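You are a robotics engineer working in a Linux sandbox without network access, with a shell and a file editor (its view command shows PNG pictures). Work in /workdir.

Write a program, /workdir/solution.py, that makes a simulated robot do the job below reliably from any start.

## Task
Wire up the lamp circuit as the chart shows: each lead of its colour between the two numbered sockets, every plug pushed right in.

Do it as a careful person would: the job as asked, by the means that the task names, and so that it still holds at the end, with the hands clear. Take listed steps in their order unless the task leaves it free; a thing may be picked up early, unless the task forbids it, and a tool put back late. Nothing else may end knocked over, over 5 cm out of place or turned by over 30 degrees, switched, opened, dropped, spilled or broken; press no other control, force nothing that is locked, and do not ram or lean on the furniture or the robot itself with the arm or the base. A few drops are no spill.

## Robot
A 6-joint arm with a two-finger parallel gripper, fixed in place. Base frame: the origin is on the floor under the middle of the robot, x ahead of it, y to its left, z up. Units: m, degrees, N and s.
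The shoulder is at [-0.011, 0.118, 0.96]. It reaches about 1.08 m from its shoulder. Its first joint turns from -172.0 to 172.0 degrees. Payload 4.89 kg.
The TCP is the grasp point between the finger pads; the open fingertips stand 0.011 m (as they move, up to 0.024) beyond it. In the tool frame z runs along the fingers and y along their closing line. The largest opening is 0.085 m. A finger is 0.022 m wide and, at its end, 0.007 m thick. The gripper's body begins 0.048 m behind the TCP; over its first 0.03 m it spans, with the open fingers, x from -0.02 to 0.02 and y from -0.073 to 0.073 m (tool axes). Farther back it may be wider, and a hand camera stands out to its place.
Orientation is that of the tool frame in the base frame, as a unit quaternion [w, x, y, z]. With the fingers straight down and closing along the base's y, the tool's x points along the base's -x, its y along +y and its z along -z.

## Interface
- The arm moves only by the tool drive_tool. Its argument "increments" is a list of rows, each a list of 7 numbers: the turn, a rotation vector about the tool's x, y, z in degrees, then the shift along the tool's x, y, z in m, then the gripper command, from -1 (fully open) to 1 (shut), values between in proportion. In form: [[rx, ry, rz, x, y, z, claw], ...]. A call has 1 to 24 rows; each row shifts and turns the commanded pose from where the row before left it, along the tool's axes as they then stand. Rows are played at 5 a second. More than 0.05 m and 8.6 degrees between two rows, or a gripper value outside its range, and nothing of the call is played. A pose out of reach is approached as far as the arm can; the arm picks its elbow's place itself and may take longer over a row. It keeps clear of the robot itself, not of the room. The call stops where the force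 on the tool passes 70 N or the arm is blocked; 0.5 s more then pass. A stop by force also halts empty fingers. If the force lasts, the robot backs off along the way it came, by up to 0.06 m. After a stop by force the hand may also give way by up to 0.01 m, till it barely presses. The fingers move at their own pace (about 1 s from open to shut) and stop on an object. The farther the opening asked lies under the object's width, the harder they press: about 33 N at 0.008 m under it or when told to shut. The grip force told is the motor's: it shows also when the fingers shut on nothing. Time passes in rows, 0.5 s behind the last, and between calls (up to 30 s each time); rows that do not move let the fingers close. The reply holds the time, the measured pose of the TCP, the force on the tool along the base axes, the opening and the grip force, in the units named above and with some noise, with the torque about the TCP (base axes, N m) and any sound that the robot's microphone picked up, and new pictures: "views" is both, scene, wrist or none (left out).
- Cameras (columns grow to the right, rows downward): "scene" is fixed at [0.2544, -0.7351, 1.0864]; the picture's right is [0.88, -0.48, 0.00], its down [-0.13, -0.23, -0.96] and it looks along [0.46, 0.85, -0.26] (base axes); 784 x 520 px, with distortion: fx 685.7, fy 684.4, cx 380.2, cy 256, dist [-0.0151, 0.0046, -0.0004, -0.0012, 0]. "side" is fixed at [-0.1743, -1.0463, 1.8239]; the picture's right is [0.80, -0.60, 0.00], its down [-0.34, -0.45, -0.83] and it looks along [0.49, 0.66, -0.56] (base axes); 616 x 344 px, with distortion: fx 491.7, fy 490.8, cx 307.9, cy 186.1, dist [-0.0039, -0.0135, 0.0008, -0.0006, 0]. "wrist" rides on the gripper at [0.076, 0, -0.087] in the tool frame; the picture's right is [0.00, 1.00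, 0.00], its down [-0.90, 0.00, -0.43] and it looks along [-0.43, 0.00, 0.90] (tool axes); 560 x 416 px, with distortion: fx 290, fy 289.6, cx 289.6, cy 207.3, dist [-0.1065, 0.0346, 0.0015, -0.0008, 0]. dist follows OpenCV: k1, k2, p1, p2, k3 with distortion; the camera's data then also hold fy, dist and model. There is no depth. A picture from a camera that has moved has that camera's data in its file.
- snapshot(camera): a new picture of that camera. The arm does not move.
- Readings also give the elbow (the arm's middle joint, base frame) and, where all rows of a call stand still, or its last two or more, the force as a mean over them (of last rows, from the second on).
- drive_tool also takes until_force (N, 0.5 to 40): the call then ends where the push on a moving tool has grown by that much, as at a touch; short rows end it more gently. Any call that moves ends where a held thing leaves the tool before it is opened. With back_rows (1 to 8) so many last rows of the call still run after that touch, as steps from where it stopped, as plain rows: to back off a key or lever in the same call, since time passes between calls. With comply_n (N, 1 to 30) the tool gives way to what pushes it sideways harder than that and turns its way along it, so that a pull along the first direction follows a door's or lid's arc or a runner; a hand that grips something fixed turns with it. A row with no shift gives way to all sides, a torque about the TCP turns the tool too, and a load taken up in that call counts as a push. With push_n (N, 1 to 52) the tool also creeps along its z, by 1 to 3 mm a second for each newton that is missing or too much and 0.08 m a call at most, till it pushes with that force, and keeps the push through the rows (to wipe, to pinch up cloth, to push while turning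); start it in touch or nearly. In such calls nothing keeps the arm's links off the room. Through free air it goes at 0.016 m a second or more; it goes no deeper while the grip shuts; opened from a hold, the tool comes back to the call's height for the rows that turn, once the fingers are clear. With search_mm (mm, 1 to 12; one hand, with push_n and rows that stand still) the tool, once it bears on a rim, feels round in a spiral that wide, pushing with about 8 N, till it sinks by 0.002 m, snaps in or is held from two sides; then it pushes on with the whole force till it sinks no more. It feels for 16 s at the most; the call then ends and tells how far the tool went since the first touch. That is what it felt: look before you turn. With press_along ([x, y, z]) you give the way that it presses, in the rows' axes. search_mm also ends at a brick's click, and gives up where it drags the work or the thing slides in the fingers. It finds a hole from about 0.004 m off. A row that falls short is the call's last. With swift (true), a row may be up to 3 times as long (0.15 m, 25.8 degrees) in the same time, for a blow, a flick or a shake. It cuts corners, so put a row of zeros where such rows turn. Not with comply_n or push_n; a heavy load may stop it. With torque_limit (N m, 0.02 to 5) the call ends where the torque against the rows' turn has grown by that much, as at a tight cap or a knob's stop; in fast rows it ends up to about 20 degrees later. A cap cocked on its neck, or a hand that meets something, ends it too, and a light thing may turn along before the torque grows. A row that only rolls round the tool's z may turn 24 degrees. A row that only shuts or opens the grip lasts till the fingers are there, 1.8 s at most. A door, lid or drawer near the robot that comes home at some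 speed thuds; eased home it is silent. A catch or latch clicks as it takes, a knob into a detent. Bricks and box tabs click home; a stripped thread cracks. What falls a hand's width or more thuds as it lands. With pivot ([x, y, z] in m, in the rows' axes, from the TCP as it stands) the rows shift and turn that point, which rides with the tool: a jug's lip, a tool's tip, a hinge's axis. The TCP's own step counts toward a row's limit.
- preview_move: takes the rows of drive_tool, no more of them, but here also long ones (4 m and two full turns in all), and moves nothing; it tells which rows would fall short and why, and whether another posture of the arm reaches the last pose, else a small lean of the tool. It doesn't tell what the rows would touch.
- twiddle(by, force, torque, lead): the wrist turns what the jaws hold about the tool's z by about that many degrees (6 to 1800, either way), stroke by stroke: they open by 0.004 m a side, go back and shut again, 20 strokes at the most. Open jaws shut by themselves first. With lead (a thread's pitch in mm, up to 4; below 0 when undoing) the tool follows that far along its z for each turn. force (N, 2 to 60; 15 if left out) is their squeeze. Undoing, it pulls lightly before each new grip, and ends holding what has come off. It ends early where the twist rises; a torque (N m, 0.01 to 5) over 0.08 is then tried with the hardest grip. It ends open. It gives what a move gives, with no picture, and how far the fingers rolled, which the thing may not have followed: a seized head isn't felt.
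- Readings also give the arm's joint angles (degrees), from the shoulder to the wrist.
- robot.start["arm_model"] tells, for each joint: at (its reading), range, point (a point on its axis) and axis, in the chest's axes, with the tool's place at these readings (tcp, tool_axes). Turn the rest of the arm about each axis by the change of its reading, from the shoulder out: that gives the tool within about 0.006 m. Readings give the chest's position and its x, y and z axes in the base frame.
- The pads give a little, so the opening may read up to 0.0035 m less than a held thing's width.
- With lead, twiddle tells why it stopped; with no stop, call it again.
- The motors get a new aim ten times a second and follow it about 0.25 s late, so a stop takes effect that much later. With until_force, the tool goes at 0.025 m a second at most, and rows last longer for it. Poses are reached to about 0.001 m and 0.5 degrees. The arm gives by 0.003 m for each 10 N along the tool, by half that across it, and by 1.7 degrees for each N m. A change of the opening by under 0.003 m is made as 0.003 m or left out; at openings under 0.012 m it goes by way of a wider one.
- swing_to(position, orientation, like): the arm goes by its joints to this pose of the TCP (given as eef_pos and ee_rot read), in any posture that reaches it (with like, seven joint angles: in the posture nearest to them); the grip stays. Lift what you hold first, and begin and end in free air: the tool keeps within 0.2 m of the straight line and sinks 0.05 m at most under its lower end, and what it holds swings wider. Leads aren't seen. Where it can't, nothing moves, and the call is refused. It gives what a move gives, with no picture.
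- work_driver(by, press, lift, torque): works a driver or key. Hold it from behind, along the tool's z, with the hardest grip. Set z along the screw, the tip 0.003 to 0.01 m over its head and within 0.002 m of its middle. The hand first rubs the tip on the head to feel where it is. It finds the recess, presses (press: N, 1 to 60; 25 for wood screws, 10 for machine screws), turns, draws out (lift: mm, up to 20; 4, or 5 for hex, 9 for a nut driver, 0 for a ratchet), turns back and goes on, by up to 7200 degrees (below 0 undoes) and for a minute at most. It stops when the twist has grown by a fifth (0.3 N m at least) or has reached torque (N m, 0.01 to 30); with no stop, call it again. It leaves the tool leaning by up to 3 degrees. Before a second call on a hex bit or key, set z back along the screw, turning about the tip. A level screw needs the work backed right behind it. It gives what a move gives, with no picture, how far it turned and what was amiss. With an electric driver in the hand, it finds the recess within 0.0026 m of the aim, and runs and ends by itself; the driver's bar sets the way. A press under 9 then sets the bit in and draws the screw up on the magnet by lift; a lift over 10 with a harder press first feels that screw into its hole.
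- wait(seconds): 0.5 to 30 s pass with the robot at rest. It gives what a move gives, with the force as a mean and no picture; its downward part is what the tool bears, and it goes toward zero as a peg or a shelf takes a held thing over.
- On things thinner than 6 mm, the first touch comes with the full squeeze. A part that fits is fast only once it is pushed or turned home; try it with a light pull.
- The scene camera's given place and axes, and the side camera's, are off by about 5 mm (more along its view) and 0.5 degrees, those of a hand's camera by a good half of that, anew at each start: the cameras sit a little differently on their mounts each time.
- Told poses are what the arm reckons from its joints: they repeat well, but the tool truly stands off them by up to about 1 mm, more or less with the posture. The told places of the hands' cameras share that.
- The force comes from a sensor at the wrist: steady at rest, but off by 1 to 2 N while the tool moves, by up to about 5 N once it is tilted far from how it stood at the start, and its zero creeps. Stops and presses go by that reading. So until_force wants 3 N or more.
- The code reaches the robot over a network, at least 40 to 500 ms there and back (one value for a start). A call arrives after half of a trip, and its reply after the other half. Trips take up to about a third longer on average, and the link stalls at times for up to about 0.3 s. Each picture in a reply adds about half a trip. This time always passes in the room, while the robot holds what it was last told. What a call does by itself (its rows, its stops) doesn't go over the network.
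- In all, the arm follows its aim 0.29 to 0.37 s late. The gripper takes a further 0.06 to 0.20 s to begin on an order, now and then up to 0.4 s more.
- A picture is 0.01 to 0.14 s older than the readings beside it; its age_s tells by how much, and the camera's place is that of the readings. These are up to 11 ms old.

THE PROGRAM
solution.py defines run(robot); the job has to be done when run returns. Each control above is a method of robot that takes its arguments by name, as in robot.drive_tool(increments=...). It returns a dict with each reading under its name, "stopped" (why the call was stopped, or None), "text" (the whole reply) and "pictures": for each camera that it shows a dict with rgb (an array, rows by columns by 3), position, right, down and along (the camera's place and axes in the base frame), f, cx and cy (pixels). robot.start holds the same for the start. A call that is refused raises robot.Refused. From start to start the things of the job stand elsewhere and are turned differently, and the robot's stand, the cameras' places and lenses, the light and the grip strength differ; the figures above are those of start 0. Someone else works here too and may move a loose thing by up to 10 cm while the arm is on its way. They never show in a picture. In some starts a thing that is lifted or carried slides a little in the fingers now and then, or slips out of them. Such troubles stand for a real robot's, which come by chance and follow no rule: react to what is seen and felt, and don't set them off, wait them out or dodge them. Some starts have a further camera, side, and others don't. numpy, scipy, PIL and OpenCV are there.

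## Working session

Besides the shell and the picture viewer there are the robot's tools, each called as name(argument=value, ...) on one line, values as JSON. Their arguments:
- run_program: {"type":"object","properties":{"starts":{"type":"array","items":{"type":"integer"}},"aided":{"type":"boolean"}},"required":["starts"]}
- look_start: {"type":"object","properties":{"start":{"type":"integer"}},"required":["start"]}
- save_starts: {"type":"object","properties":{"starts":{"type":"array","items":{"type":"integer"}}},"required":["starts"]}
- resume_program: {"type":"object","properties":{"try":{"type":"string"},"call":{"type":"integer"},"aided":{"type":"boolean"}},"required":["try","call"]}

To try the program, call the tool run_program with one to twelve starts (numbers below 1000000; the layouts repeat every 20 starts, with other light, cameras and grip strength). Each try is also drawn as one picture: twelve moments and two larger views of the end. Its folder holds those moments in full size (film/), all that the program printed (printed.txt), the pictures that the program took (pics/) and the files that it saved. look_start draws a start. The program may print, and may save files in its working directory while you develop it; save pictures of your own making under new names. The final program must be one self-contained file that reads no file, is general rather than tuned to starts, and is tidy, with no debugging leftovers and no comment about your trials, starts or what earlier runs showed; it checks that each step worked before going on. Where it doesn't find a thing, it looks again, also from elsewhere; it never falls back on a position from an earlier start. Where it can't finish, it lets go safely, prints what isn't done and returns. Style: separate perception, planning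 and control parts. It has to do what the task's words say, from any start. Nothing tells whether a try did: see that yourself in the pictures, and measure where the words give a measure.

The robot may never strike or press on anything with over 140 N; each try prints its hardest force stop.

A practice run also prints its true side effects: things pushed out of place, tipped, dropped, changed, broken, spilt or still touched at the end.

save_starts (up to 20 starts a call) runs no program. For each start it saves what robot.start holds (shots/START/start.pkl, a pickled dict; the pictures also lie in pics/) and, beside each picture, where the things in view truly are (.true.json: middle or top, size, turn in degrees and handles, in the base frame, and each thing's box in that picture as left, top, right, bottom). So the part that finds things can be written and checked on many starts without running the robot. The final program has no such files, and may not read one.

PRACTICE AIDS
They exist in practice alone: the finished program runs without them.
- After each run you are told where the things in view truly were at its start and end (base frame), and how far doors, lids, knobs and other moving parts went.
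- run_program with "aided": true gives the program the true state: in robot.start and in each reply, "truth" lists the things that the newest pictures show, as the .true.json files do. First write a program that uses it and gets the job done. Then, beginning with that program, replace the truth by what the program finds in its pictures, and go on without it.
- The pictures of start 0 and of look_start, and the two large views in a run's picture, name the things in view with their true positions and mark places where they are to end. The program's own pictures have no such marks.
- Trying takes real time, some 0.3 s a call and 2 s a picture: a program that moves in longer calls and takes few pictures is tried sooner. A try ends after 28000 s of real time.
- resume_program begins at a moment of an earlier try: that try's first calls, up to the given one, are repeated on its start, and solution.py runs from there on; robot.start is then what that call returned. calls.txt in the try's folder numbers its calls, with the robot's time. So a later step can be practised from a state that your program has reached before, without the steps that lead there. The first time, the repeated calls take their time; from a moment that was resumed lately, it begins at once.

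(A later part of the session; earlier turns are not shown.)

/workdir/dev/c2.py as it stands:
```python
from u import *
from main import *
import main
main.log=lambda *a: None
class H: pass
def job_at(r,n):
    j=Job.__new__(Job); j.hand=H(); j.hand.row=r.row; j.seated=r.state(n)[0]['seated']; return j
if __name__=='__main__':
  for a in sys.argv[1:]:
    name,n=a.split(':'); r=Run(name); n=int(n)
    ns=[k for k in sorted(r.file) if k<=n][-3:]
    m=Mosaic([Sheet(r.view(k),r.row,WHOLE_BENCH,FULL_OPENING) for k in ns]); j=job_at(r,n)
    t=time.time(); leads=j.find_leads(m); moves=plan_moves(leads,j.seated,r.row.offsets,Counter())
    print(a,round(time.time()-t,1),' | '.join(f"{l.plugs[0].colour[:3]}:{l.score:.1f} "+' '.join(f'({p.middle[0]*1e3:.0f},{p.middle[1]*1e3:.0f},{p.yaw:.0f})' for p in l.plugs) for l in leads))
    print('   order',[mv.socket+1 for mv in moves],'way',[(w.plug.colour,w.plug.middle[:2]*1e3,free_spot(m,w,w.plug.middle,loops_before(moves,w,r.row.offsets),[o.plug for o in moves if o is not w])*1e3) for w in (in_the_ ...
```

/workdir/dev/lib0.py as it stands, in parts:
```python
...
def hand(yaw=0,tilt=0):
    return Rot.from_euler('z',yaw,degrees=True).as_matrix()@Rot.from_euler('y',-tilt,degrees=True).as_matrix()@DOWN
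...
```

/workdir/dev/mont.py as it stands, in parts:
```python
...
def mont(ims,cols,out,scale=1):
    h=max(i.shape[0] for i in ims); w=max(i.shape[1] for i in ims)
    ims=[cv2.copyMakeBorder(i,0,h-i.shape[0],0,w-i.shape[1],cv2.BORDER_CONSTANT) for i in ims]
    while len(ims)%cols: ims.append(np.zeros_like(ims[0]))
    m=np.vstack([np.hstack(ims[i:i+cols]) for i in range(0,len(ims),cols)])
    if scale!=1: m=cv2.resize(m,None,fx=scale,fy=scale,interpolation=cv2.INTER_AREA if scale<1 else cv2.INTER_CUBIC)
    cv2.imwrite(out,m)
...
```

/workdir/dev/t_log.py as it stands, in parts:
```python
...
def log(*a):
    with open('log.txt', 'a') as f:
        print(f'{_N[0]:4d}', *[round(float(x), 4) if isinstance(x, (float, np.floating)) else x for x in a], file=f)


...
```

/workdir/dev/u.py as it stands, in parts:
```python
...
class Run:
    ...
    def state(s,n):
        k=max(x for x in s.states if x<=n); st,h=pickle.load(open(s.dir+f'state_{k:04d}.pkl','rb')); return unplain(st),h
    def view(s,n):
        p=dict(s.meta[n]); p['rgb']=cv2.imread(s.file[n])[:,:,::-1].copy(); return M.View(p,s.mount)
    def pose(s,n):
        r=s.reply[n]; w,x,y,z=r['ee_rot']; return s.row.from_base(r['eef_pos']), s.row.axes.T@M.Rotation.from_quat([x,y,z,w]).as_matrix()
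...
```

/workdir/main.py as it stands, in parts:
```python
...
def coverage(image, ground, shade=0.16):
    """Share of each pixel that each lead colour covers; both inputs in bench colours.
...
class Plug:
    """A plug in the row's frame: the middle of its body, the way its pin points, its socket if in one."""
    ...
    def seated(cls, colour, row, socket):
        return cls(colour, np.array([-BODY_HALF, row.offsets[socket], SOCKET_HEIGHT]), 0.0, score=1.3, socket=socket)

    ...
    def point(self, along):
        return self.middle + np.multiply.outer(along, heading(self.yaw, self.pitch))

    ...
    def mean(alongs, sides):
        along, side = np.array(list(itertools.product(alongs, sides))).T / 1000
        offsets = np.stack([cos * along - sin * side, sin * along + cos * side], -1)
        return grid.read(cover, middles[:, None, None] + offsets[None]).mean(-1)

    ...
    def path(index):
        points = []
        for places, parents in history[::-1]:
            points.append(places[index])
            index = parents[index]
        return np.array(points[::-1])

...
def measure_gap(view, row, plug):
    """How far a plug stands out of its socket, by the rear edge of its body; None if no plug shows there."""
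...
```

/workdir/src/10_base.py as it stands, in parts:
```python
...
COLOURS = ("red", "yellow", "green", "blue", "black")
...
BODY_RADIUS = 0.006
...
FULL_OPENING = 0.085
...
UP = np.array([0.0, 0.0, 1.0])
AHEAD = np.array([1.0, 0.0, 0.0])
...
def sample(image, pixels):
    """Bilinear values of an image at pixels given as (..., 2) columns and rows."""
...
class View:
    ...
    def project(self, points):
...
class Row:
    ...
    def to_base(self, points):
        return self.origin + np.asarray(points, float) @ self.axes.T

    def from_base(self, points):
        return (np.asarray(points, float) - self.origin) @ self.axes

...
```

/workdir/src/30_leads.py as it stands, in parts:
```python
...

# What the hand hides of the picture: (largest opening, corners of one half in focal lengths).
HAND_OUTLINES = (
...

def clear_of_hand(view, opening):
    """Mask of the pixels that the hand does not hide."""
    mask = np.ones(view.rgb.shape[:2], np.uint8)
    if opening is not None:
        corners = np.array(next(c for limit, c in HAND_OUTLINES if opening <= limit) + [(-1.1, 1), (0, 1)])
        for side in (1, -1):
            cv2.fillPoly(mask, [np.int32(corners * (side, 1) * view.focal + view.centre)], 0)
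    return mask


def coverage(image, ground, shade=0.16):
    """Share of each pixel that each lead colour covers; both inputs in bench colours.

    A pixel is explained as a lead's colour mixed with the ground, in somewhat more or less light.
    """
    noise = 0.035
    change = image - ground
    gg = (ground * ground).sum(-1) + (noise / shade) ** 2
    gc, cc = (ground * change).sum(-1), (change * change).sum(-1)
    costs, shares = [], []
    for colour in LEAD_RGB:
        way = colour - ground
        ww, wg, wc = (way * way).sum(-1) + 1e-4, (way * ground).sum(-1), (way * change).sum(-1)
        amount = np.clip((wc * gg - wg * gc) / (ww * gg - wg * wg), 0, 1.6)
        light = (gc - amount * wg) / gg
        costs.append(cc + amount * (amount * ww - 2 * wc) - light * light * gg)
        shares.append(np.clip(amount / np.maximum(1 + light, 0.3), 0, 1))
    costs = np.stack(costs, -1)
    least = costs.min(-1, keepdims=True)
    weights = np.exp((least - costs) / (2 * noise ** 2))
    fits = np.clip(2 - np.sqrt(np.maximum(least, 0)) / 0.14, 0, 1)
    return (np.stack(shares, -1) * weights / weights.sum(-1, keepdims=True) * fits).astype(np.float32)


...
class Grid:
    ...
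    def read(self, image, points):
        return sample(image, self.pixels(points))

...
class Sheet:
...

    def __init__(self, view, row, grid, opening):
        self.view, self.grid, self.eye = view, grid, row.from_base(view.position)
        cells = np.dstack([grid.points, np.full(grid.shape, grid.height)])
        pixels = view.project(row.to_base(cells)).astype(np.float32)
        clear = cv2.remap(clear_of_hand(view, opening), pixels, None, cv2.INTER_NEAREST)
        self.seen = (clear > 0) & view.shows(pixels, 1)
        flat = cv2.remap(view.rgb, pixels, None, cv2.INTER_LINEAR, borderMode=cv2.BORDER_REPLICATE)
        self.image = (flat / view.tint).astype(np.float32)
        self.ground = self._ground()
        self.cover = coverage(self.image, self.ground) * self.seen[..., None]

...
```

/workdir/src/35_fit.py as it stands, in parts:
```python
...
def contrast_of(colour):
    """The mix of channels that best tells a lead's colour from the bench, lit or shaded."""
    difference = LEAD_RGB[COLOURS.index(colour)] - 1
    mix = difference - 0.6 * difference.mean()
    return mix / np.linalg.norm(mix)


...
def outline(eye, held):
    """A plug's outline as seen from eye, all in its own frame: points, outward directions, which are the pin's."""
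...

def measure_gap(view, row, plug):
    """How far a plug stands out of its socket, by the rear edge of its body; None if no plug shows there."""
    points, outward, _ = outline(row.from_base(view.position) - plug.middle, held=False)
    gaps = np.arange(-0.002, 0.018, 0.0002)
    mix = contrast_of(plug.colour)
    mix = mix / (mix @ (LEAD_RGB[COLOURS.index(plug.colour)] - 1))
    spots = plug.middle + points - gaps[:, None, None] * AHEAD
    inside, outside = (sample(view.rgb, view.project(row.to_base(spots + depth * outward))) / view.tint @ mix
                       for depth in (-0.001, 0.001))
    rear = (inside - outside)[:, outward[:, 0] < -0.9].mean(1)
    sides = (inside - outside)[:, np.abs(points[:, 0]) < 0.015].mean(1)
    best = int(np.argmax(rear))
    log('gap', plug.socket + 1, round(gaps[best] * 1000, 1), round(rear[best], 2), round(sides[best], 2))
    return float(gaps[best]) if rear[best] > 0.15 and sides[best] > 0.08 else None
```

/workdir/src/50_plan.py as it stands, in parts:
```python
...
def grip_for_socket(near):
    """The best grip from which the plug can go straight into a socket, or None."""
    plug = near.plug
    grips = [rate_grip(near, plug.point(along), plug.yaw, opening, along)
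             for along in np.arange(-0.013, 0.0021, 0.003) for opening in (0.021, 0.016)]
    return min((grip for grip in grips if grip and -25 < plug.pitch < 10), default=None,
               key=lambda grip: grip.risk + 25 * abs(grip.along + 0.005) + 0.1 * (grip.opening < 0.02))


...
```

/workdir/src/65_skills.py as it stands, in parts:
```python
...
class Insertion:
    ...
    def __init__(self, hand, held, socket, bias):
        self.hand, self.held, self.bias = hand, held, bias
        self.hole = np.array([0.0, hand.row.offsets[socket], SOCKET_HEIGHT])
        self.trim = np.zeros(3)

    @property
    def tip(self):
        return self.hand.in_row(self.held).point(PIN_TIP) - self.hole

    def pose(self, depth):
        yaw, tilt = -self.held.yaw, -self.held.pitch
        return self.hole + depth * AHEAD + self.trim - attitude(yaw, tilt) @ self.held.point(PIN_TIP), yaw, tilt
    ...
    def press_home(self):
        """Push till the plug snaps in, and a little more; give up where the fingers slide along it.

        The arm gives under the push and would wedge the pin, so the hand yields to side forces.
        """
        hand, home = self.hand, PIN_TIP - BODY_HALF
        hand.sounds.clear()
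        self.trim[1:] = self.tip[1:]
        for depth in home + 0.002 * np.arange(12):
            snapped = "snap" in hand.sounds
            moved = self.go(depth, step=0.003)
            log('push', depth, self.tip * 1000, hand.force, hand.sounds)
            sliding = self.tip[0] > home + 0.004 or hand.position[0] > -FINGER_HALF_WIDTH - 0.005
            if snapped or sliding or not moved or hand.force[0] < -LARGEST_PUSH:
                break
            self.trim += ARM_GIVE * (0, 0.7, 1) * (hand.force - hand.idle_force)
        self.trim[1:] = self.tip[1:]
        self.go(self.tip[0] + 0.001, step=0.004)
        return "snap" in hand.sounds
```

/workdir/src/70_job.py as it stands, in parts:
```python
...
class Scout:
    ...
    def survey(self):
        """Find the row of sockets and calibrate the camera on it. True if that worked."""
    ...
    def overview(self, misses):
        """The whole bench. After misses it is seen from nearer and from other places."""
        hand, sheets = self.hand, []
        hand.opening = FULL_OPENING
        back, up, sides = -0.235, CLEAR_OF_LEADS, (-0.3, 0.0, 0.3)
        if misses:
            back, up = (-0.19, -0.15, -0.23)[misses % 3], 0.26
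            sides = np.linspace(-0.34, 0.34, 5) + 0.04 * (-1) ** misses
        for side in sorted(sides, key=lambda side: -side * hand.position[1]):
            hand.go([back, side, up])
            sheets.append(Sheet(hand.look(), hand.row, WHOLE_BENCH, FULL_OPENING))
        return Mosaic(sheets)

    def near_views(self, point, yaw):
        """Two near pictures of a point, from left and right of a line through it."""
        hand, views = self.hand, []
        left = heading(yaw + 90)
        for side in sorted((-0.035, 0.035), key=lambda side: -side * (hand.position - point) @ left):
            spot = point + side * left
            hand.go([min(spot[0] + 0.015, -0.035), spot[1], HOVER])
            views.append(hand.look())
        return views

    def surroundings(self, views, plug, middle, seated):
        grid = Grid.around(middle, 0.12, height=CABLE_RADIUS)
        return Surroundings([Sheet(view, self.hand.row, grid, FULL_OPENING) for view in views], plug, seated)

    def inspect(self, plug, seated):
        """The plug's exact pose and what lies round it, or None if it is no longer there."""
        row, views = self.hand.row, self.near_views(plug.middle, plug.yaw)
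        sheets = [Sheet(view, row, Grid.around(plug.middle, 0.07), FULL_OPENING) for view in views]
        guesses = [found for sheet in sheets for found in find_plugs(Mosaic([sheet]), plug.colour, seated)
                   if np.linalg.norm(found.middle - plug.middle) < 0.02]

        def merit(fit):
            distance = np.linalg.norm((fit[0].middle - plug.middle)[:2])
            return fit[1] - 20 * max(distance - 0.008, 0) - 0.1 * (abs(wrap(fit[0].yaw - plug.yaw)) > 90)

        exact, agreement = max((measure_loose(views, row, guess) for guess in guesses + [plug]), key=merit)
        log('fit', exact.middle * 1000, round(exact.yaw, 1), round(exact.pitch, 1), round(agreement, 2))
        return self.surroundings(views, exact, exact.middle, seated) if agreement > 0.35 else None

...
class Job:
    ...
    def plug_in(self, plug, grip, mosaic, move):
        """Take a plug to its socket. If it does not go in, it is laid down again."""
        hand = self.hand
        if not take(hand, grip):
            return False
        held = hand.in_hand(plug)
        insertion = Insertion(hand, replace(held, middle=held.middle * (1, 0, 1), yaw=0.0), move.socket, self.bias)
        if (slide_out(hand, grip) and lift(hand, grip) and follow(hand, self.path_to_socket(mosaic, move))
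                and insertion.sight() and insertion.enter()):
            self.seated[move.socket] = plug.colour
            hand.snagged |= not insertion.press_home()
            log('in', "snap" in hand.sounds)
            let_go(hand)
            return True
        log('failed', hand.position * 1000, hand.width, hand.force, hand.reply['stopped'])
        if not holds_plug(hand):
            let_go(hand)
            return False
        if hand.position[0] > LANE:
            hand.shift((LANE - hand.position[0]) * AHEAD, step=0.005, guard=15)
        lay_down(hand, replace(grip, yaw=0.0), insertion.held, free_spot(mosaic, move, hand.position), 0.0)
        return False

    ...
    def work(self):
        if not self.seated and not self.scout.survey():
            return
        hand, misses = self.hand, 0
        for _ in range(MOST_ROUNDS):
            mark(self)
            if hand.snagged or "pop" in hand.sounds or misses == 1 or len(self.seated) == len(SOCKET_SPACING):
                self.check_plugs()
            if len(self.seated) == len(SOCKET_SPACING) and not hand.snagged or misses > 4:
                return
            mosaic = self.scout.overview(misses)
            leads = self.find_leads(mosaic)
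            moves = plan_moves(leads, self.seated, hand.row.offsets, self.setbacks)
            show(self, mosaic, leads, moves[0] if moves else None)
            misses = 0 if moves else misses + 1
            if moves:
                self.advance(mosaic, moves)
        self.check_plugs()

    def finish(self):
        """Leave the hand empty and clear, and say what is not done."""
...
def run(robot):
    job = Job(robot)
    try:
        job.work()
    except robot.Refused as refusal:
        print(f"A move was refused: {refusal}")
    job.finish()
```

View /workdir/runs/015_start20/film.png

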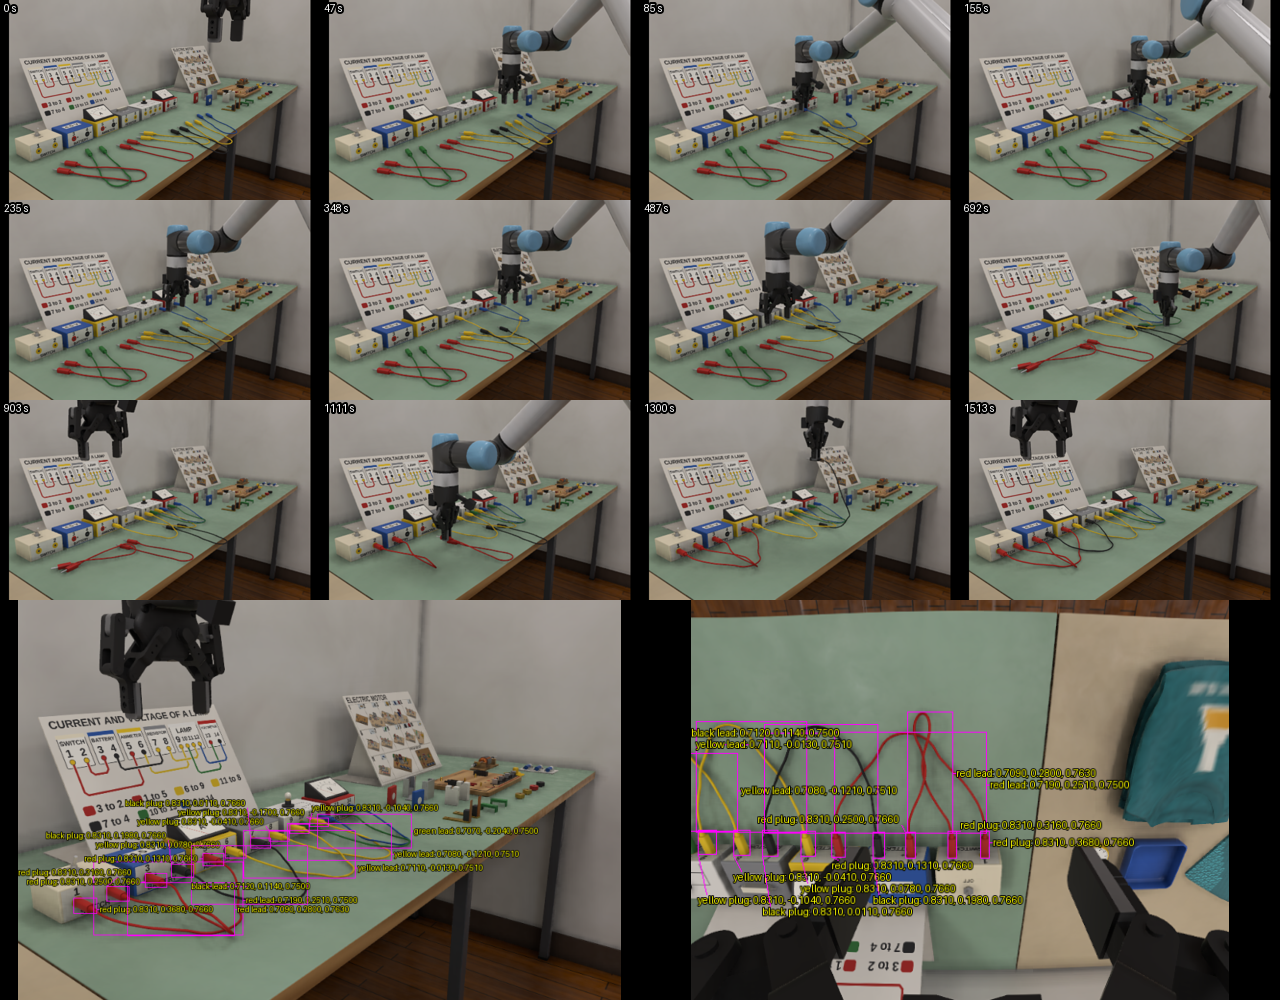

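```bash
cd /workdir; awk '$1>=432 && $1<=457' runs/015_start25/log.txt; echo; awk '$1>=579 && $1<=604' runs/015_start26/log.txt; echo; awk '$1>=621 && $1<=680' runs/015_start29/log.txt; echo; awk '$1>=120 && $1<=160' runs/015_start29/log.txt; cat dev/mont.py; ls runs/015_start21/pics | tail -8
```

```text
 432 leads red2:3.1 yel2:2.1 | move ('red', array([-52.,  52.]), -40, 5)
 436 fit [-54.9  53.2   6. ] -40.5 0.0 1.0
 436 grip at[-53.4  51.9  26. ] yaw-41 o16 s2 r0.8 b0
 440 take [ 0.1 -0.1  0. ] [ 0.3 -0.5  0.4]
 441 shut 0.0125 [ 0.5 -0.7  0.4]
 446 sight [0.2 0.2 0.4] -0.0 0.5 1.0
 446 ring 0.2
 446 failed [-69.  104.3  43.8] 0.0125 [ 0.  -0.5  0.4] None
 451 == seated [1, 2, 3, 4, 7, 8, 10, 11, 12, 13, 14]
 457 leads red2:3.1 yel2:2.1 | move ('red', array([-74.,  48.]), -22, 5)

 579 leads red2:2.2 | move ('red', array([-97., 102.]), -30, 5)
 583 fit [-100.2  102.8    6. ] -32.9 -0.0 0.94
 583 grip at[-98.5 101.8  26. ] yaw-33 o21 s2 r0.8 b0
 587 take [ 0.  -0.3 -0.2] [-0.9 -0.   0.6]
 588 shut 0.0123 [-0.9 -0.2  0.5]
 593 sight [-0.   0.7  0.5] -0.2 0.1 1.0
 593 ring 0.2
 593 failed [-67.6 103.6  45.8] 0.0123 [-1.4  0.1 -0.1] None
 598 == seated [2, 3, 4, 6, 7, 8, 9, 10, 11, 12, 13, 14]
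 604 leads red2:2.2 | move ('red', array([-128.,  128.]), 4, 5)

 621 leads yel2:3.0 | move ('yellow', array([-108., -257.]), 6, 11)
 625 fit [-110.2 -257.3    6. ] 5.2 -0.0 0.99
 625 grip at[-108.2 -257.1   26. ] yaw5 o16 s2 r0.8 b0
 629 take [-0.2 -0.1  0.2] [-0.1  0.8  0.8]
 630 shut 0.0122 [0.5 0.6 1. ]
 635 sight [-0.   0.4  0.4] 0.0 0.3 1.0
 635 ring 0.2
 635 failed [ -70.8 -193.2   45.2] 0.0122 [0.1 1.3 0.3] None
 640 == seated [1, 2, 3, 4, 5, 6, 7, 8, 9, 10, 12, 13, 14]
 646 leads yel2:3.0 | move ('yellow', array([-112., -203.]), -22, 11)
 650 fit [-112.5 -202.5    6. ] -22.9 -0.0 0.99
 650 grip at[-116.2 -200.9   26. ] yaw-23 o21 s-4 r0.0 b0
 654 take [-0.1  0.2 -0.3] [0.3 1.2 0.1]
 655 shut 0.0122 [0.7 1.1 0.8]
 660 sight [-0.1  0.5  0.5] -0.0 0.3 0.96
 660 ring 0.4
 663 front [-6.9  0.9 -0.1] [ 0.  -3.4  0.3]
 664 enter [ 3.3 -0.1  0.3] [-0.6  0.4  1.4]
 665    ! None stopped in row 4: it sank and bears again, or is held from two sides; the commanded pose is now the measured one
 665 search [13.  -0.1 -0.1] [-1.8  0.8  0.4]
 666 push 0.0175 [13.5 -0.  -0.2] [-13.6   0.5   3.5] []
 667 push 0.0195 [15.2  0.  -0.1] [-13.6   0.9   2.7] []
 668    ! snap None
 668 push 0.0215 [16.7 -0.1  0.1] [-12.8   1.1   0.3] ['snap']
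 669 push 0.0235 [17.9  0.  -0. ] [-17.5  -0.    1.2] ['snap']
 670 in True
 672 == seated [1, 2, 3, 4, 5, 6, 7, 8, 9, 10, 11, 12, 13, 14]
 674 gap 14 -0.2 0.54 0.41
 674 gap 13 -0.2 0.38 0.22
 674 gap 12 -0.2 0.32 0.34
 676 gap 11 -0.2 0.44 0.65
 676 gap 10 0.2 0.25 0.15
 676 gap 9 0.0 0.45 0.62
 678 gap 8 -0.4 0.48 0.71
 678 gap 7 -0.2 0.48 0.46
 678 gap 6 0.0 0.44 0.57
 680 gap 5 -0.2 0.55 0.55
 680 gap 4 0.0 0.55 0.41
 680 gap 3 -0.2 0.48 0.51

 120 leads red2:2.1 red2:2.0 yel2:2.0 yel2:2.0 gre2:3.0 bla2:2.2 | move ('green', array([-151., -145.]), 40, 10)
 124 fit [-149.4 -144.2    6. ] 37.6 -0.0 0.96
 124 grip at[-152.6 -146.6   26. ] yaw38 o21 s-4 r0.0 b0
 128 take [ 0.2 -0.4 -0.5] [-0.3  0.2  0.7]
 129 shut 0.0122 [-0.3  0.3  1.4]
 134 sight [ 0.2  0.5 -0. ] 0.2 -0.6 1.0
 134 ring 0.2
 137 front [-4.  -0.1  0. ] [ 0.  -4.5  1.1]
 138 enter [ 2.3  0.2 -1.5] [ 0.8  0.  -2.4]
 139    ! snap stopped in row 4: it sank and bears again, or is held from two sides; the commanded pose is now the measured one
 139 search [17.9  0.1 -1.5] [-3.2 -0.3 -1.1]
 140 push 0.0175 [17.9  0.  -1.5] [-1.1  0.2  1.5] []
 141 push 0.0195 [18.   0.1 -1.5] [-7.2 -0.4  2.1] []
 142 push 0.0215 [18.   0.  -1.6] [-11.8   0.3   2.7] []
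 143 push 0.0235 [18.1  0.1 -1.5] [-18.4  -0.1   2.1] []
 144 push 0.0255 [18.3  0.1 -2. ] [-23.8  -0.3   2.9] []
 145 push 0.0275 [18.8  0.  -2.5] [-25.5   0.5   1.7] []
 146 push 0.0295 [20.2 -0.  -2.7] [-26.2  -0.7   1.5] []
 147 push 0.0315 [22.9 -0.  -2.8] [-25.9  -0.9  -0.5] []
 148 in False
 150 == seated [10, 12, 13, 14]
 152 gap 14 -0.4 0.55 0.42
 152 gap 13 -0.2 0.43 0.23
 152 gap 12 -0.4 0.43 0.45
 154 gap 10 0.2 0.48 0.35
 160 leads red2:2.1 red2:2.0 yel2:2.0 yel2:2.0 bla2:2.2 | move ('red', array([-130.,  274.]), 2, 3)
import sys,cv2,numpy as np
def mont(ims,cols,out,scale=1):
    h=max(i.shape[0] for i in ims); w=max(i.shape[1] for i in ims)
    ims=[cv2.copyMakeBorder(i,0,h-i.shape[0],0,w-i.shape[1],cv2.BORDER_CONSTANT) for i in ims]
    while len(ims)%cols: ims.append(np.zeros_like(ims[0]))
    m=np.vstack([np.hstack(ims[i:i+cols]) for i in range(0,len(ims),cols)])
    if scale!=1: m=cv2.resize(m,None,fx=scale,fy=scale,interpolation=cv2.INTER_AREA if scale<1 else cv2.INTER_CUBIC)
    cv2.imwrite(out,m)
if __name__=='__main__':
    ims=[]
    for f in sys.argv[4:]:
        i=cv2.imread(f)
        if 'wrist' in f: i=np.ascontiguousarray(i[::-1,::-1])
        cv2.putText(i,f.split('/')[-1][:-4],(4,14),0,0.5,(255,0,255),1); ims.append(i)
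    mont(ims,int(sys.argv[2]),sys.argv[1],float(sys.argv[3]))
617_wrist.json
617_wrist.png
619_wrist.json
619_wrist.png
621_wrist.json
621_wrist.png
623_wrist.json
623_wrist.png
```

```bash
cd /workdir; cat > dev/ends.py <<'E'
import sys,glob,cv2,numpy as np
sys.path.insert(0,'dev')
from mont import mont
ims=[]
for r in sys.argv[1:]:
    fs=sorted(glob.glob(f'runs/{r}/pics/*_wrist.png'),key=lambda f:int(f.split('/')[-1].split('_')[0]))[-5:]
    row=[np.ascontiguousarray(cv2.imread(f)[::-1,::-1])[150:380,100:460] for f in fs]
    row=np.hstack(row); cv2.putText(row,r,(4,14),0,0.5,(255,0,255),1); ims.append(row)
mont(ims,1,'v/a.png',0.8)
E
python3 dev/ends.py 015_start21 015_start23 015_start25 015_start26 015_start27 015_start28 015_start29
```

```text
(no output)
```

View /workdir/v/a.png

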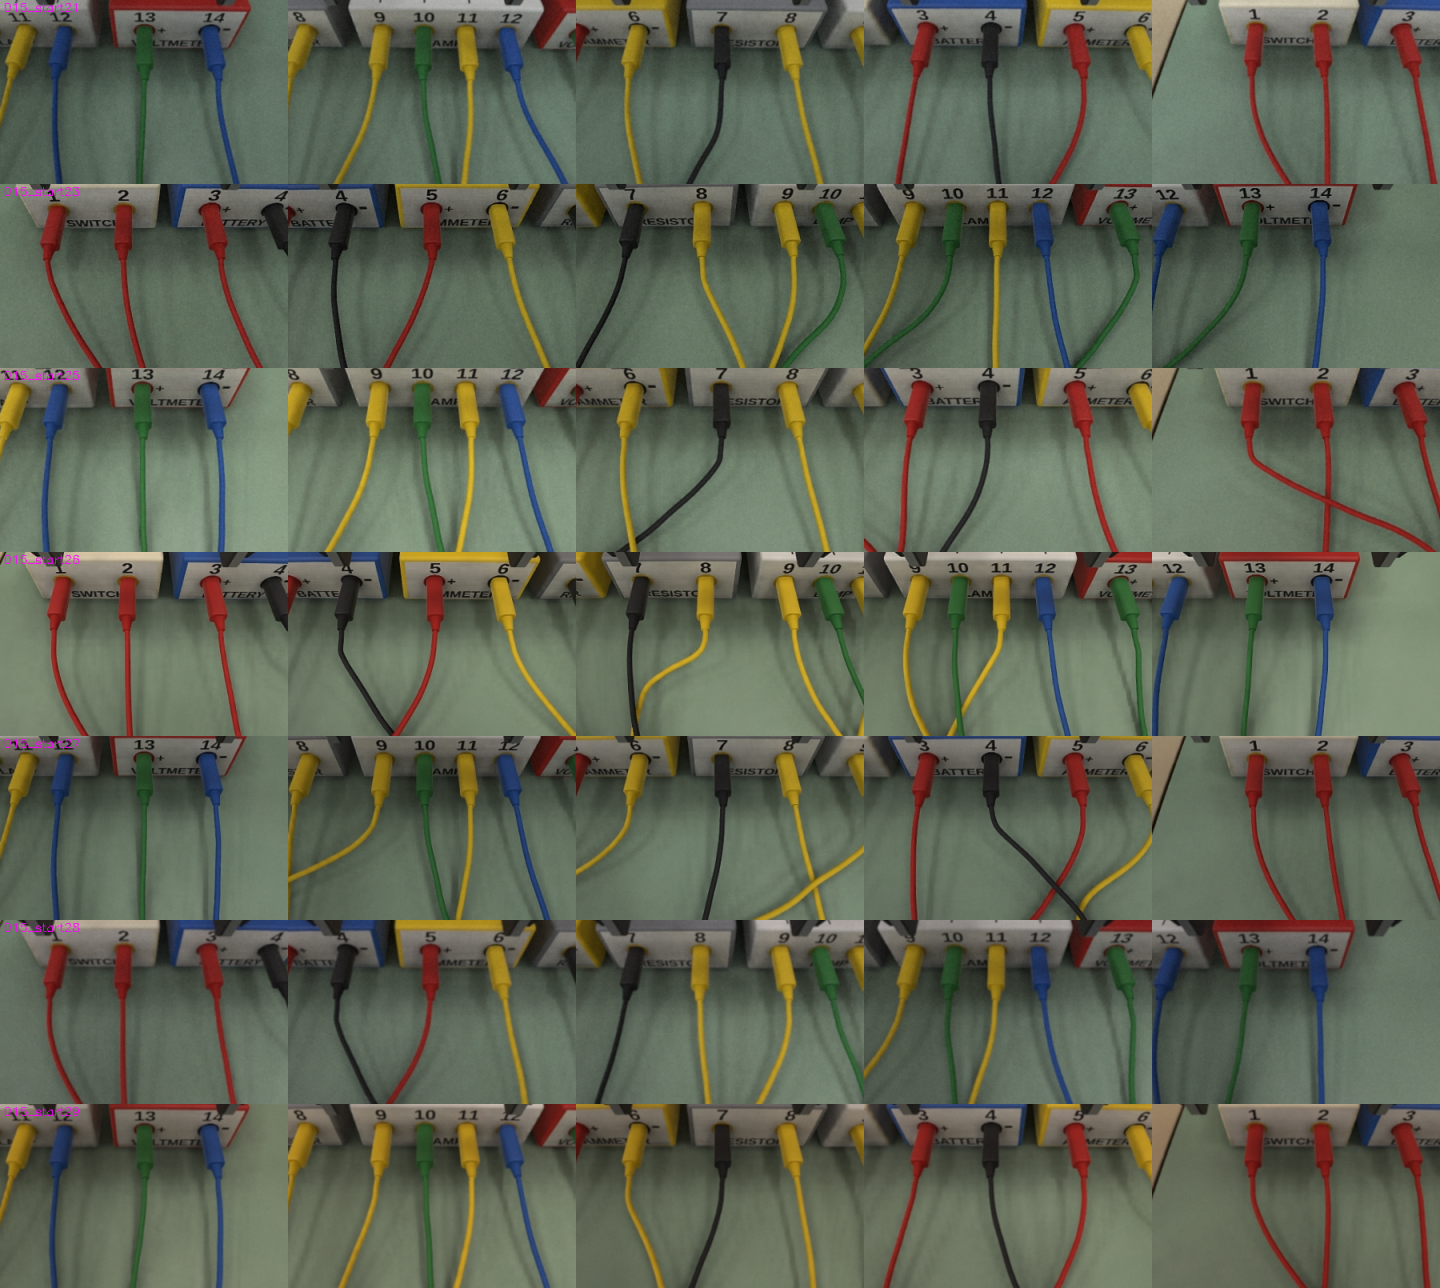

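```bash
cd /workdir; cat dev/u.py; cat dev/t_resume.py; cat dev/brief.py | head -70
```

```text
import sys,json,glob,pickle,time; sys.path[:0]=['/workdir','/workdir/dev']
import cv2,numpy as np
import main as M
from mont import mont
np.set_printoptions(precision=4,suppress=True,linewidth=200)
def pic(path):
    path=path[:-4] if path.endswith('.png') else path
    p=json.load(open(path+'.json')); p['rgb']=cv2.imread(path+'.png')[:,:,::-1].copy(); return p
def wrists(run): return [pic(f) for f in sorted(glob.glob(f'/workdir/runs/{run}/pics/*_wrist.png'))]
import re
def calib(run):
    for l in open(f'/workdir/runs/{run}/printed.txt'):
        if l.startswith('['):
            v=[float(x) for x in re.findall(r'-?\d+\.?\d*(?:e-?\d+)?',l)]
            return M.Row(np.array(v[:3]),v[3]),np.array(v[4:10])
PAL=np.array([[0,0,255],[0,220,255],[0,200,0],[255,80,0],[255,255,255]],float)
def flipv(im): return np.ascontiguousarray(im[::-1,::-1])

def draw(b,plugs=(),paths=(),photo=False,zoom=1):
    g=b.grid
    def P(pt):
        x,y=g.pixels(pt); return (int(round((g.shape[1]-0.5-x)*zoom)),int(round((g.shape[0]-0.5-y)*zoom)))
    if photo:
        im=sum(p.image*(b.source==k)[...,None]*p.seen[...,None] for k,p in enumerate(b.sheets))[...,::-1]*np.array([135,160,138])
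    else:
        im=b.cover@PAL+(~b.seen)[...,None]*np.array([60,0,60])+(b.seen&~b.top)[...,None]*np.array([40,40,0])
    im=flipv(np.uint8(np.clip(im,0,255)))
    if zoom!=1: im=cv2.resize(im,None,fx=zoom,fy=zoom,interpolation=cv2.INTER_CUBIC if zoom>1 else cv2.INTER_AREA)
    for p in plugs:
        cv2.arrowedLine(im,P(p.point(-0.017)),P(p.point(0.033)),(255,0,255),1,tipLength=0.2)
        cv2.putText(im,f'{p.score:.2f}',P(p.point(0.04)),0,0.35,(255,255,0),1)
    for path in paths:
        for q in path[::2]: cv2.circle(im,P(q),1,(255,0,255),-1)
    return im

import os
def unplain(v):
    if isinstance(v,tuple) and v and isinstance(v[0],str) and v[0]=='Row': return M.Row(*v[1:])
    if isinstance(v,tuple) and v and isinstance(v[0],str) and v[0]=='Plug': return M.Plug(*v[1:])
    if type(v) is dict: return {k:unplain(x) for k,x in v.items()}
    if isinstance(v,list): return [unplain(x) for x in v]
    return v
class Run:
    def __init__(s,name):
        s.dir=d=f'/workdir/runs/{name}/'
        P=pickle.load(open(d+'pics.pkl','rb')); files=[f for f in sorted(glob.glob(d+'pics/*_wrist.png')) if not f.endswith('000_wrist.png')]
        s.file={p[0]:f for p,f in zip(P,files)}; s.reply={p[0]:p[1] for p in P}; s.meta={p[0]:p[2]['wrist'] for p in P}
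        s.states=sorted(int(f[-8:-4]) for f in glob.glob(d+'state_*.pkl'))
        st,h=s.state(s.states[0]); s.row=st['row']; s.mount=h['mount']
        s.log=open(d+('log.txt' if os.path.exists(d+'log.txt') else 'printed.txt')).read().split('\n')
    def state(s,n):
        k=max(x for x in s.states if x<=n); st,h=pickle.load(open(s.dir+f'state_{k:04d}.pkl','rb')); return unplain(st),h
    def view(s,n):
        p=dict(s.meta[n]); p['rgb']=cv2.imread(s.file[n])[:,:,::-1].copy(); return M.View(p,s.mount)
    def pose(s,n):
        r=s.reply[n]; w,x,y,z=r['ee_rot']; return s.row.from_base(r['eef_pos']), s.row.axes.T@M.Rotation.from_quat([x,y,z,w]).as_matrix()
def nums(l): return [float(x) for x in re.findall(r'-?\d+\.?\d*(?:e-?\d+)?',l)]


def _resume(robot, name, call):
    state, h = _pickle.load(open(f'/workdir/runs/{name}/state_{call:04d}.pkl', 'rb'))
    _N[0] = call
    job = Job(_Rec(robot))
    job.hand.row = Row(*state['row'][1:])
    job.hand.mount, job.hand.opening, job.hand.aim = h['mount'], h['opening'], h['aim']
    job.seated = state['seated']
    return job
import sys,re
def nums(l): return [float(x) for x in re.findall(r'-?\d+\.?\d*(?:e-?\d+)?',l)]
def brief(run,only_bad=False):
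    lines=[];cur=''
    for l in open(f'/workdir/runs/{run}/log.txt'):
        n=l.split()[0]; w=l.split()[1]; f=nums(l)[1:]; rest=' '.join(l.split()[2:])
        if w=='==': 
            if cur: lines.append(cur)
            cur=''
        elif w=='leads':
            m=l.split('| move')[1]; g=nums(m)
            singles=re.findall(r'([a-z]{3})1:',l.split('|')[0])
            cur+=f"{n} "+(m.split("'")[1][:3]+f'({g[0]:.0f},{g[1]:.0f},{g[2]:.0f})>{g[3]:.0f}' if g else 'none')+(' SINGLE'+','.join(singles) if singles else '')
        elif w=='fit': cur+=(f' z{f[2]:.0f}p{f[4]:.0f}' if f[4] or abs(f[2]-6)>0.2 else '')+(f' ag{f[5]}' if f[5]<0.7 else '')
        elif w=='grip': cur+=' r'+(l.split(' r')[-1].split()[0] if ' r' in l else 'None')+(' b'+l.split(' b')[-1].strip() if ' b' in l and not l.strip().endswith('b0') else '')
        elif w=='clear': cur+=' CLEAR '+' '.join(l.split()[-3:])
        elif w=='take': cur+=f' TAKE{f[:3]}' if abs(f[2])>2 or max(abs(f[0]),abs(f[1]))>1.8 else ''
        elif w=='shut': cur+=f' w{f[0]*1e3:.1f}' if not 0.012<f[0]<0.013 else ''
        elif w=='sight': cur+=f' SIGHT{f}' if abs(f[0])>1.5 or abs(f[2])>1.5 or abs(f[4])>3 or f[5]<0.6 else ''
        elif w=='ring': cur+=' noring' if not f else (f' ring{f[0]}' if abs(f[0])>1 else '')
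        elif w=='front': cur+=f' FRONT{f[1:3]}' if max(abs(f[1]),abs(f[2]))>0.9 else ''
        elif w=='enter': cur+=f' enter{f[0]:.0f}' if f[0]<4 else ''
        elif w=='search': cur+=f' SEARCH{f[:3]}' if f[0]<9 or max(abs(f[1]),abs(f[2]))>1.2 else ''
        elif w=='push': last=f
        elif w=='in': cur+=f' in{last[1]:.0f}/{-last[4]:.0f}N'+('' if 'True' in l else ' NOSNAP')
        elif w=='!': cur+='' if 'snap None' in l or 'it sank and bears' in l else ' !'+n+' '+rest[:75]
        elif w=='spot': cur+=f' to({f[0]:.0f},{f[1]:.0f})'
        elif w=='gap': cur+=f' GAP{f}' if f[1]>1.0 or f[2]<0.2 or f[3]<0.12 else ''
        else: cur+=f' {w.upper()} '+rest[:90]
    lines.append(cur)
    for c in lines:
        if not only_bad or re.search(r'[A-Z]{3}|!',c): print(c)
if __name__=='__main__':
    bad='-b' in sys.argv
    for r in sys.argv[1:]:
        if r!='-b': print('##',r); brief(r,bad)
```

```bash
cd /workdir/dev; cat > g5.py <<'E'
from u import *
M.log=lambda *a:None
COL={k:w.colour for w in M.WIRES for k in w.sockets}
res={}
for run in sorted(os.path.basename(d) for d in glob.glob('/workdir/runs/01[2-5]_*')):
    try: R=Run(run)
    except Exception as e: continue
    for n in R.file:
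        p,ax=R.pose(n)
        if abs(p[0]+0.03)>0.004 or abs(p[2]-0.095)>0.004: continue
        st,_=R.state(n); v=R.view(n)
        for k in range(14):
            if abs(R.row.offsets[k]-p[1])>0.07: continue
            for c in ([COL[k]] if k in st['seated'] else M.COLOURS):
                plug=M.Plug.seated(c,R.row,k)
                pts=plug.point(np.arange(-0.012,0.004,0.002))[:,None]+np.array([[0,y,0.003] for y in (-0.002,0,0.002)])
                im=np.float32(M.sample(v.rgb,v.project(R.row.to_base(pts)))/v.tint)
                cov=M.coverage(im,np.ones_like(im),0.3)[...,M.COLOURS.index(c)].mean()
                L=[]; M.log=lambda *a:L.append(a); M.measure_gap(v,R.row,plug)
                res.setdefault((c,k in st['seated']),[]).append((cov,L[0][3],L[0][4]))
for k,v in sorted(res.items()):
    v=np.array(v); print(k,len(v),'min',v.min(0).round(2),'max',v.max(0).round(2))
E
python3 g5.py
```

```text
('black', False) 10 min [ 0.06  0.04 -0.01] max [0.2  0.11 0.03]
('black', True) 31 min [0.76 0.44 0.37] max [0.84 0.87 0.53]
('blue', False) 10 min [ 0.    0.02 -0.06] max [0.01 0.07 0.1 ]
('blue', True) 39 min [0.98 0.32 0.34] max [1.   0.67 0.57]
('green', False) 10 min [ 0.    0.04 -0.02] max [0.01 0.13 0.05]
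('green', True) 32 min [1.   0.25 0.1 ] max [1.   0.74 0.42]
('red', False) 10 min [ 0.01  0.02 -0.01] max [0.03 0.05 0.06]
('red', True) 58 min [1.   0.35 0.46] max [1.   0.66 0.65]
('yellow', False) 10 min [ 0.    0.   -0.01] max [0.01 0.02 0.05]
('yellow', True) 67 min [1.   0.41 0.45] max [1.   0.6  0.85]
```

```bash
cd /workdir; python3 - <<'E'
import re
def sub(f,a,b,n=1):
    s=open('src/'+f).read(); assert s.count(a)>=1,(f,a); assert n==0 or s.count(a)==n,(f,a,s.count(a)); open('src/'+f,'w').write(s.replace(a,b))
s=open('src/35_fit.py').read()
i=s.index('def measure_gap')
open('src/35_fit.py','w').write(s[:i]+'''def measure_gap(view, row, plug):
    """How far a plug stands out of its socket, by the rear edge of its body; None if no plug shows there."""
    def colours(points):
        return sample(view.rgb, view.project(row.to_base(points))) / view.tint

    points, outward, _ = outline(row.from_base(view.position) - plug.middle, held=False)
    gaps = np.arange(-0.002, 0.018, 0.0002)
    rear = plug.middle + points[outward[:, 0] < -0.9] - gaps[:, None, None] * AHEAD
    edge = (colours(rear + 0.001 * AHEAD) - colours(rear - 0.001 * AHEAD)) @ contrast_of(plug.colour)
    gap = float(gaps[np.argmax(edge.mean(1))])
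    body = colours(plug.point(np.arange(-0.012, 0.004, 0.001) - gap) + BODY_RADIUS / 2 * UP)
    share = coverage(body, np.ones_like(body), shade=0.3)[:, COLOURS.index(plug.colour)].mean()
    log('gap', plug.socket + 1, round(gap * 1000, 1), round(share, 2), 1)
    return gap if share > 0.45 else None
''')
s=open('src/30_leads.py').read()
i=s.index('# What the hand hides'); j=s.index('def coverage')
open('src/30_leads.py','w').write(s[:i]+'''# What the open hand hides of the picture: corners of one half, in focal lengths from the middle.
HAND_OUTLINE = np.array([(0.0, 0.55), (-0.36, 0.55), (-0.30, 0.30), (-0.31, 0.10), (-0.47, 0.10), (-0.62, 0.34),
                         (-0.90, 0.36), (-1.1, 0.52), (-1.1, 1.0), (0.0, 1.0)])


def clear_of_hand(view):
    """Mask of the pixels that the open hand does not hide."""
    mask = np.ones(view.rgb.shape[:2], np.uint8)
    for side in (1, -1):
        cv2.fillPoly(mask, [np.int32(HAND_OUTLINE * (side, 1) * view.focal + view.centre)], 0)
    return mask


'''+s[j:])
sub('30_leads.py','def __init__(self, view, row, grid, opening):','def __init__(self, view, row, grid):')
sub('30_leads.py','clear_of_hand(view, opening)','clear_of_hand(view)')
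sub('70_job.py','WHOLE_BENCH, FULL_OPENING)','WHOLE_BENCH)')
sub('70_job.py','grid, FULL_OPENING)','grid)')
sub('70_job.py','0.07), FULL_OPENING)','0.07))')
sub('70_job.py','''        hand, views = self.hand, []
        left = heading''','''        hand, views = self.hand, []
        hand.opening = FULL_OPENING
        left = heading''')
sub('50_plan.py','np.arange(-0.013, 0.0021, 0.003)','np.linspace(-0.013, -0.001, 5)')
sub('65_skills.py','''        self.trim = np.zeros(3)

''','''        self.trim = np.zeros(3)
        self.earlier_sounds = len(hand.sounds)

    @property
    def snapped(self):
        return "snap" in self.hand.sounds[self.earlier_sounds:]

''')
sub('65_skills.py','''        hand.sounds.clear()
''','')
sub('65_skills.py','''snapped = "snap" in hand.sounds''','snapped = self.snapped')
sub('65_skills.py','''return "snap" in hand.sounds''','return self.snapped')
sub('65_skills.py','hand.force, hand.sounds)','hand.force, self.snapped)')
sub('70_job.py','''log('in', "snap" in hand.sounds)''',"log('in', insertion.snapped)")
sub('70_job.py','''        if not self.seated and not self.scout.survey():
            return
        hand, misses''','''        hand, misses''')
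sub('70_job.py','''    try:
        job.work()
    except robot.Refused as refusal:
        print(f"A move was refused: {refusal}")
    job.finish()''','''    try:
        if job.scout.survey():
            job.work()
        else:
            print("The sockets were not found.")
    except Exception as trouble:
        print(f"Stopped early: {trouble!r}")
    job.finish()''')
E
grep -n "Sheet(" dev/c2.py dev/near.py; sed -i 's/,M.FULL_OPENING)/)/; s/,0\.085)/)/' dev/c2.py dev/near.py; grep -n "Sheet(" dev/c2.py dev/near.py
sed -i 's/f\[2\]<0.2 or f\[3\]<0.12/f[2]<0.7/' dev/brief.py
dev/build.sh dev/t_log.py; cd dev; cat > g6.py <<'E'
from u import *
M.log=lambda *a:None
COL={k:w.colour for w in M.WIRES for k in w.sockets}
res={}
for run in sorted(os.path.basename(d) for d in glob.glob('/workdir/runs/01[2-5]_*')):
    try: R=Run(run)
    except Exception as e: continue
    for n in R.file:
        p,ax=R.pose(n)
        if abs(p[0]+0.03)>0.004 or abs(p[2]-0.095)>0.004: continue
        st,_=R.state(n); v=R.view(n)
        for k in range(14):
            if abs(R.row.offsets[k]-p[1])>0.07: continue
            for c in ([COL[k]] if k in st['seated'] else M.COLOURS):
                L=[]; M.log=lambda *a:L.append(a); M.measure_gap(v,R.row,M.Plug.seated(c,R.row,k))
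                res.setdefault((c,k in st['seated']),[]).append((L[0][2],L[0][3]))
for k,v in sorted(res.items()):
    v=np.array(v); print(k,len(v),'min',v.min(0).round(2),'max',v.max(0).round(2))
E
python3 g6.py; python3 c2.py 015_start23:655 | tail -5
```

```text
dev/c2.py:12:    m=Mosaic([Sheet(r.view(k),r.row,WHOLE_BENCH,FULL_OPENING) for k in ns]); j=job_at(r,n)
dev/near.py:34:    return Surroundings([Sheet(v,r.row,grid,FULL_OPENING) for v in views],plug,seated)
dev/c2.py:12:    m=Mosaic([Sheet(r.view(k),r.row,WHOLE_BENCH,FULL_OPENING) for k in ns]); j=job_at(r,n)
dev/near.py:34:    return Surroundings([Sheet(v,r.row,grid,FULL_OPENING) for v in views],plug,seated)
('black', False) 10 min [-1.2   0.01] max [16.8   0.12]
('black', True) 31 min [-0.8   0.75] max [0.6  0.84]
('blue', False) 10 min [-0.2  0. ] max [16.8   0.02]
('blue', True) 39 min [-0.4   0.98] max [0. 1.]
('green', False) 10 min [-1.4  0. ] max [16.8   0.01]
('green', True) 32 min [-0.4  1. ] max [0.2 1. ]
('red', False) 10 min [-1.2  0. ] max [17.6   0.02]
('red', True) 58 min [-0.6  1. ] max [0.4 1. ]
('yellow', False) 10 min [-2.  0.] max [17.6   0.01]
('yellow', True) 67 min [-0.6  1. ] max [7. 1.]Traceback (most recent call last):
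  File "/workdir/dev/c2.py", line 12, in <module>
    m=Mosaic([Sheet(r.view(k),r.row,WHOLE_BENCH,FULL_OPENING) for k in ns]); j=job_at(r,n)
              ~~~~~^^^^^^^^^^^^^^^^^^^^^^^^^^^^^^^^^^^^^^^^^^
TypeError: Sheet.__init__() takes 4 positional arguments but 5 were given
```

```bash
cd /workdir; sed -i 's/,FULL_OPENING)/)/' dev/c2.py dev/near.py; (cd dev; python3 c2.py 015_start23:655 | tail -5)
```

```text
015_start23:655 0.9 red:3.2 (-17,224,0) (-84,297,13)
   order [2] way []
```

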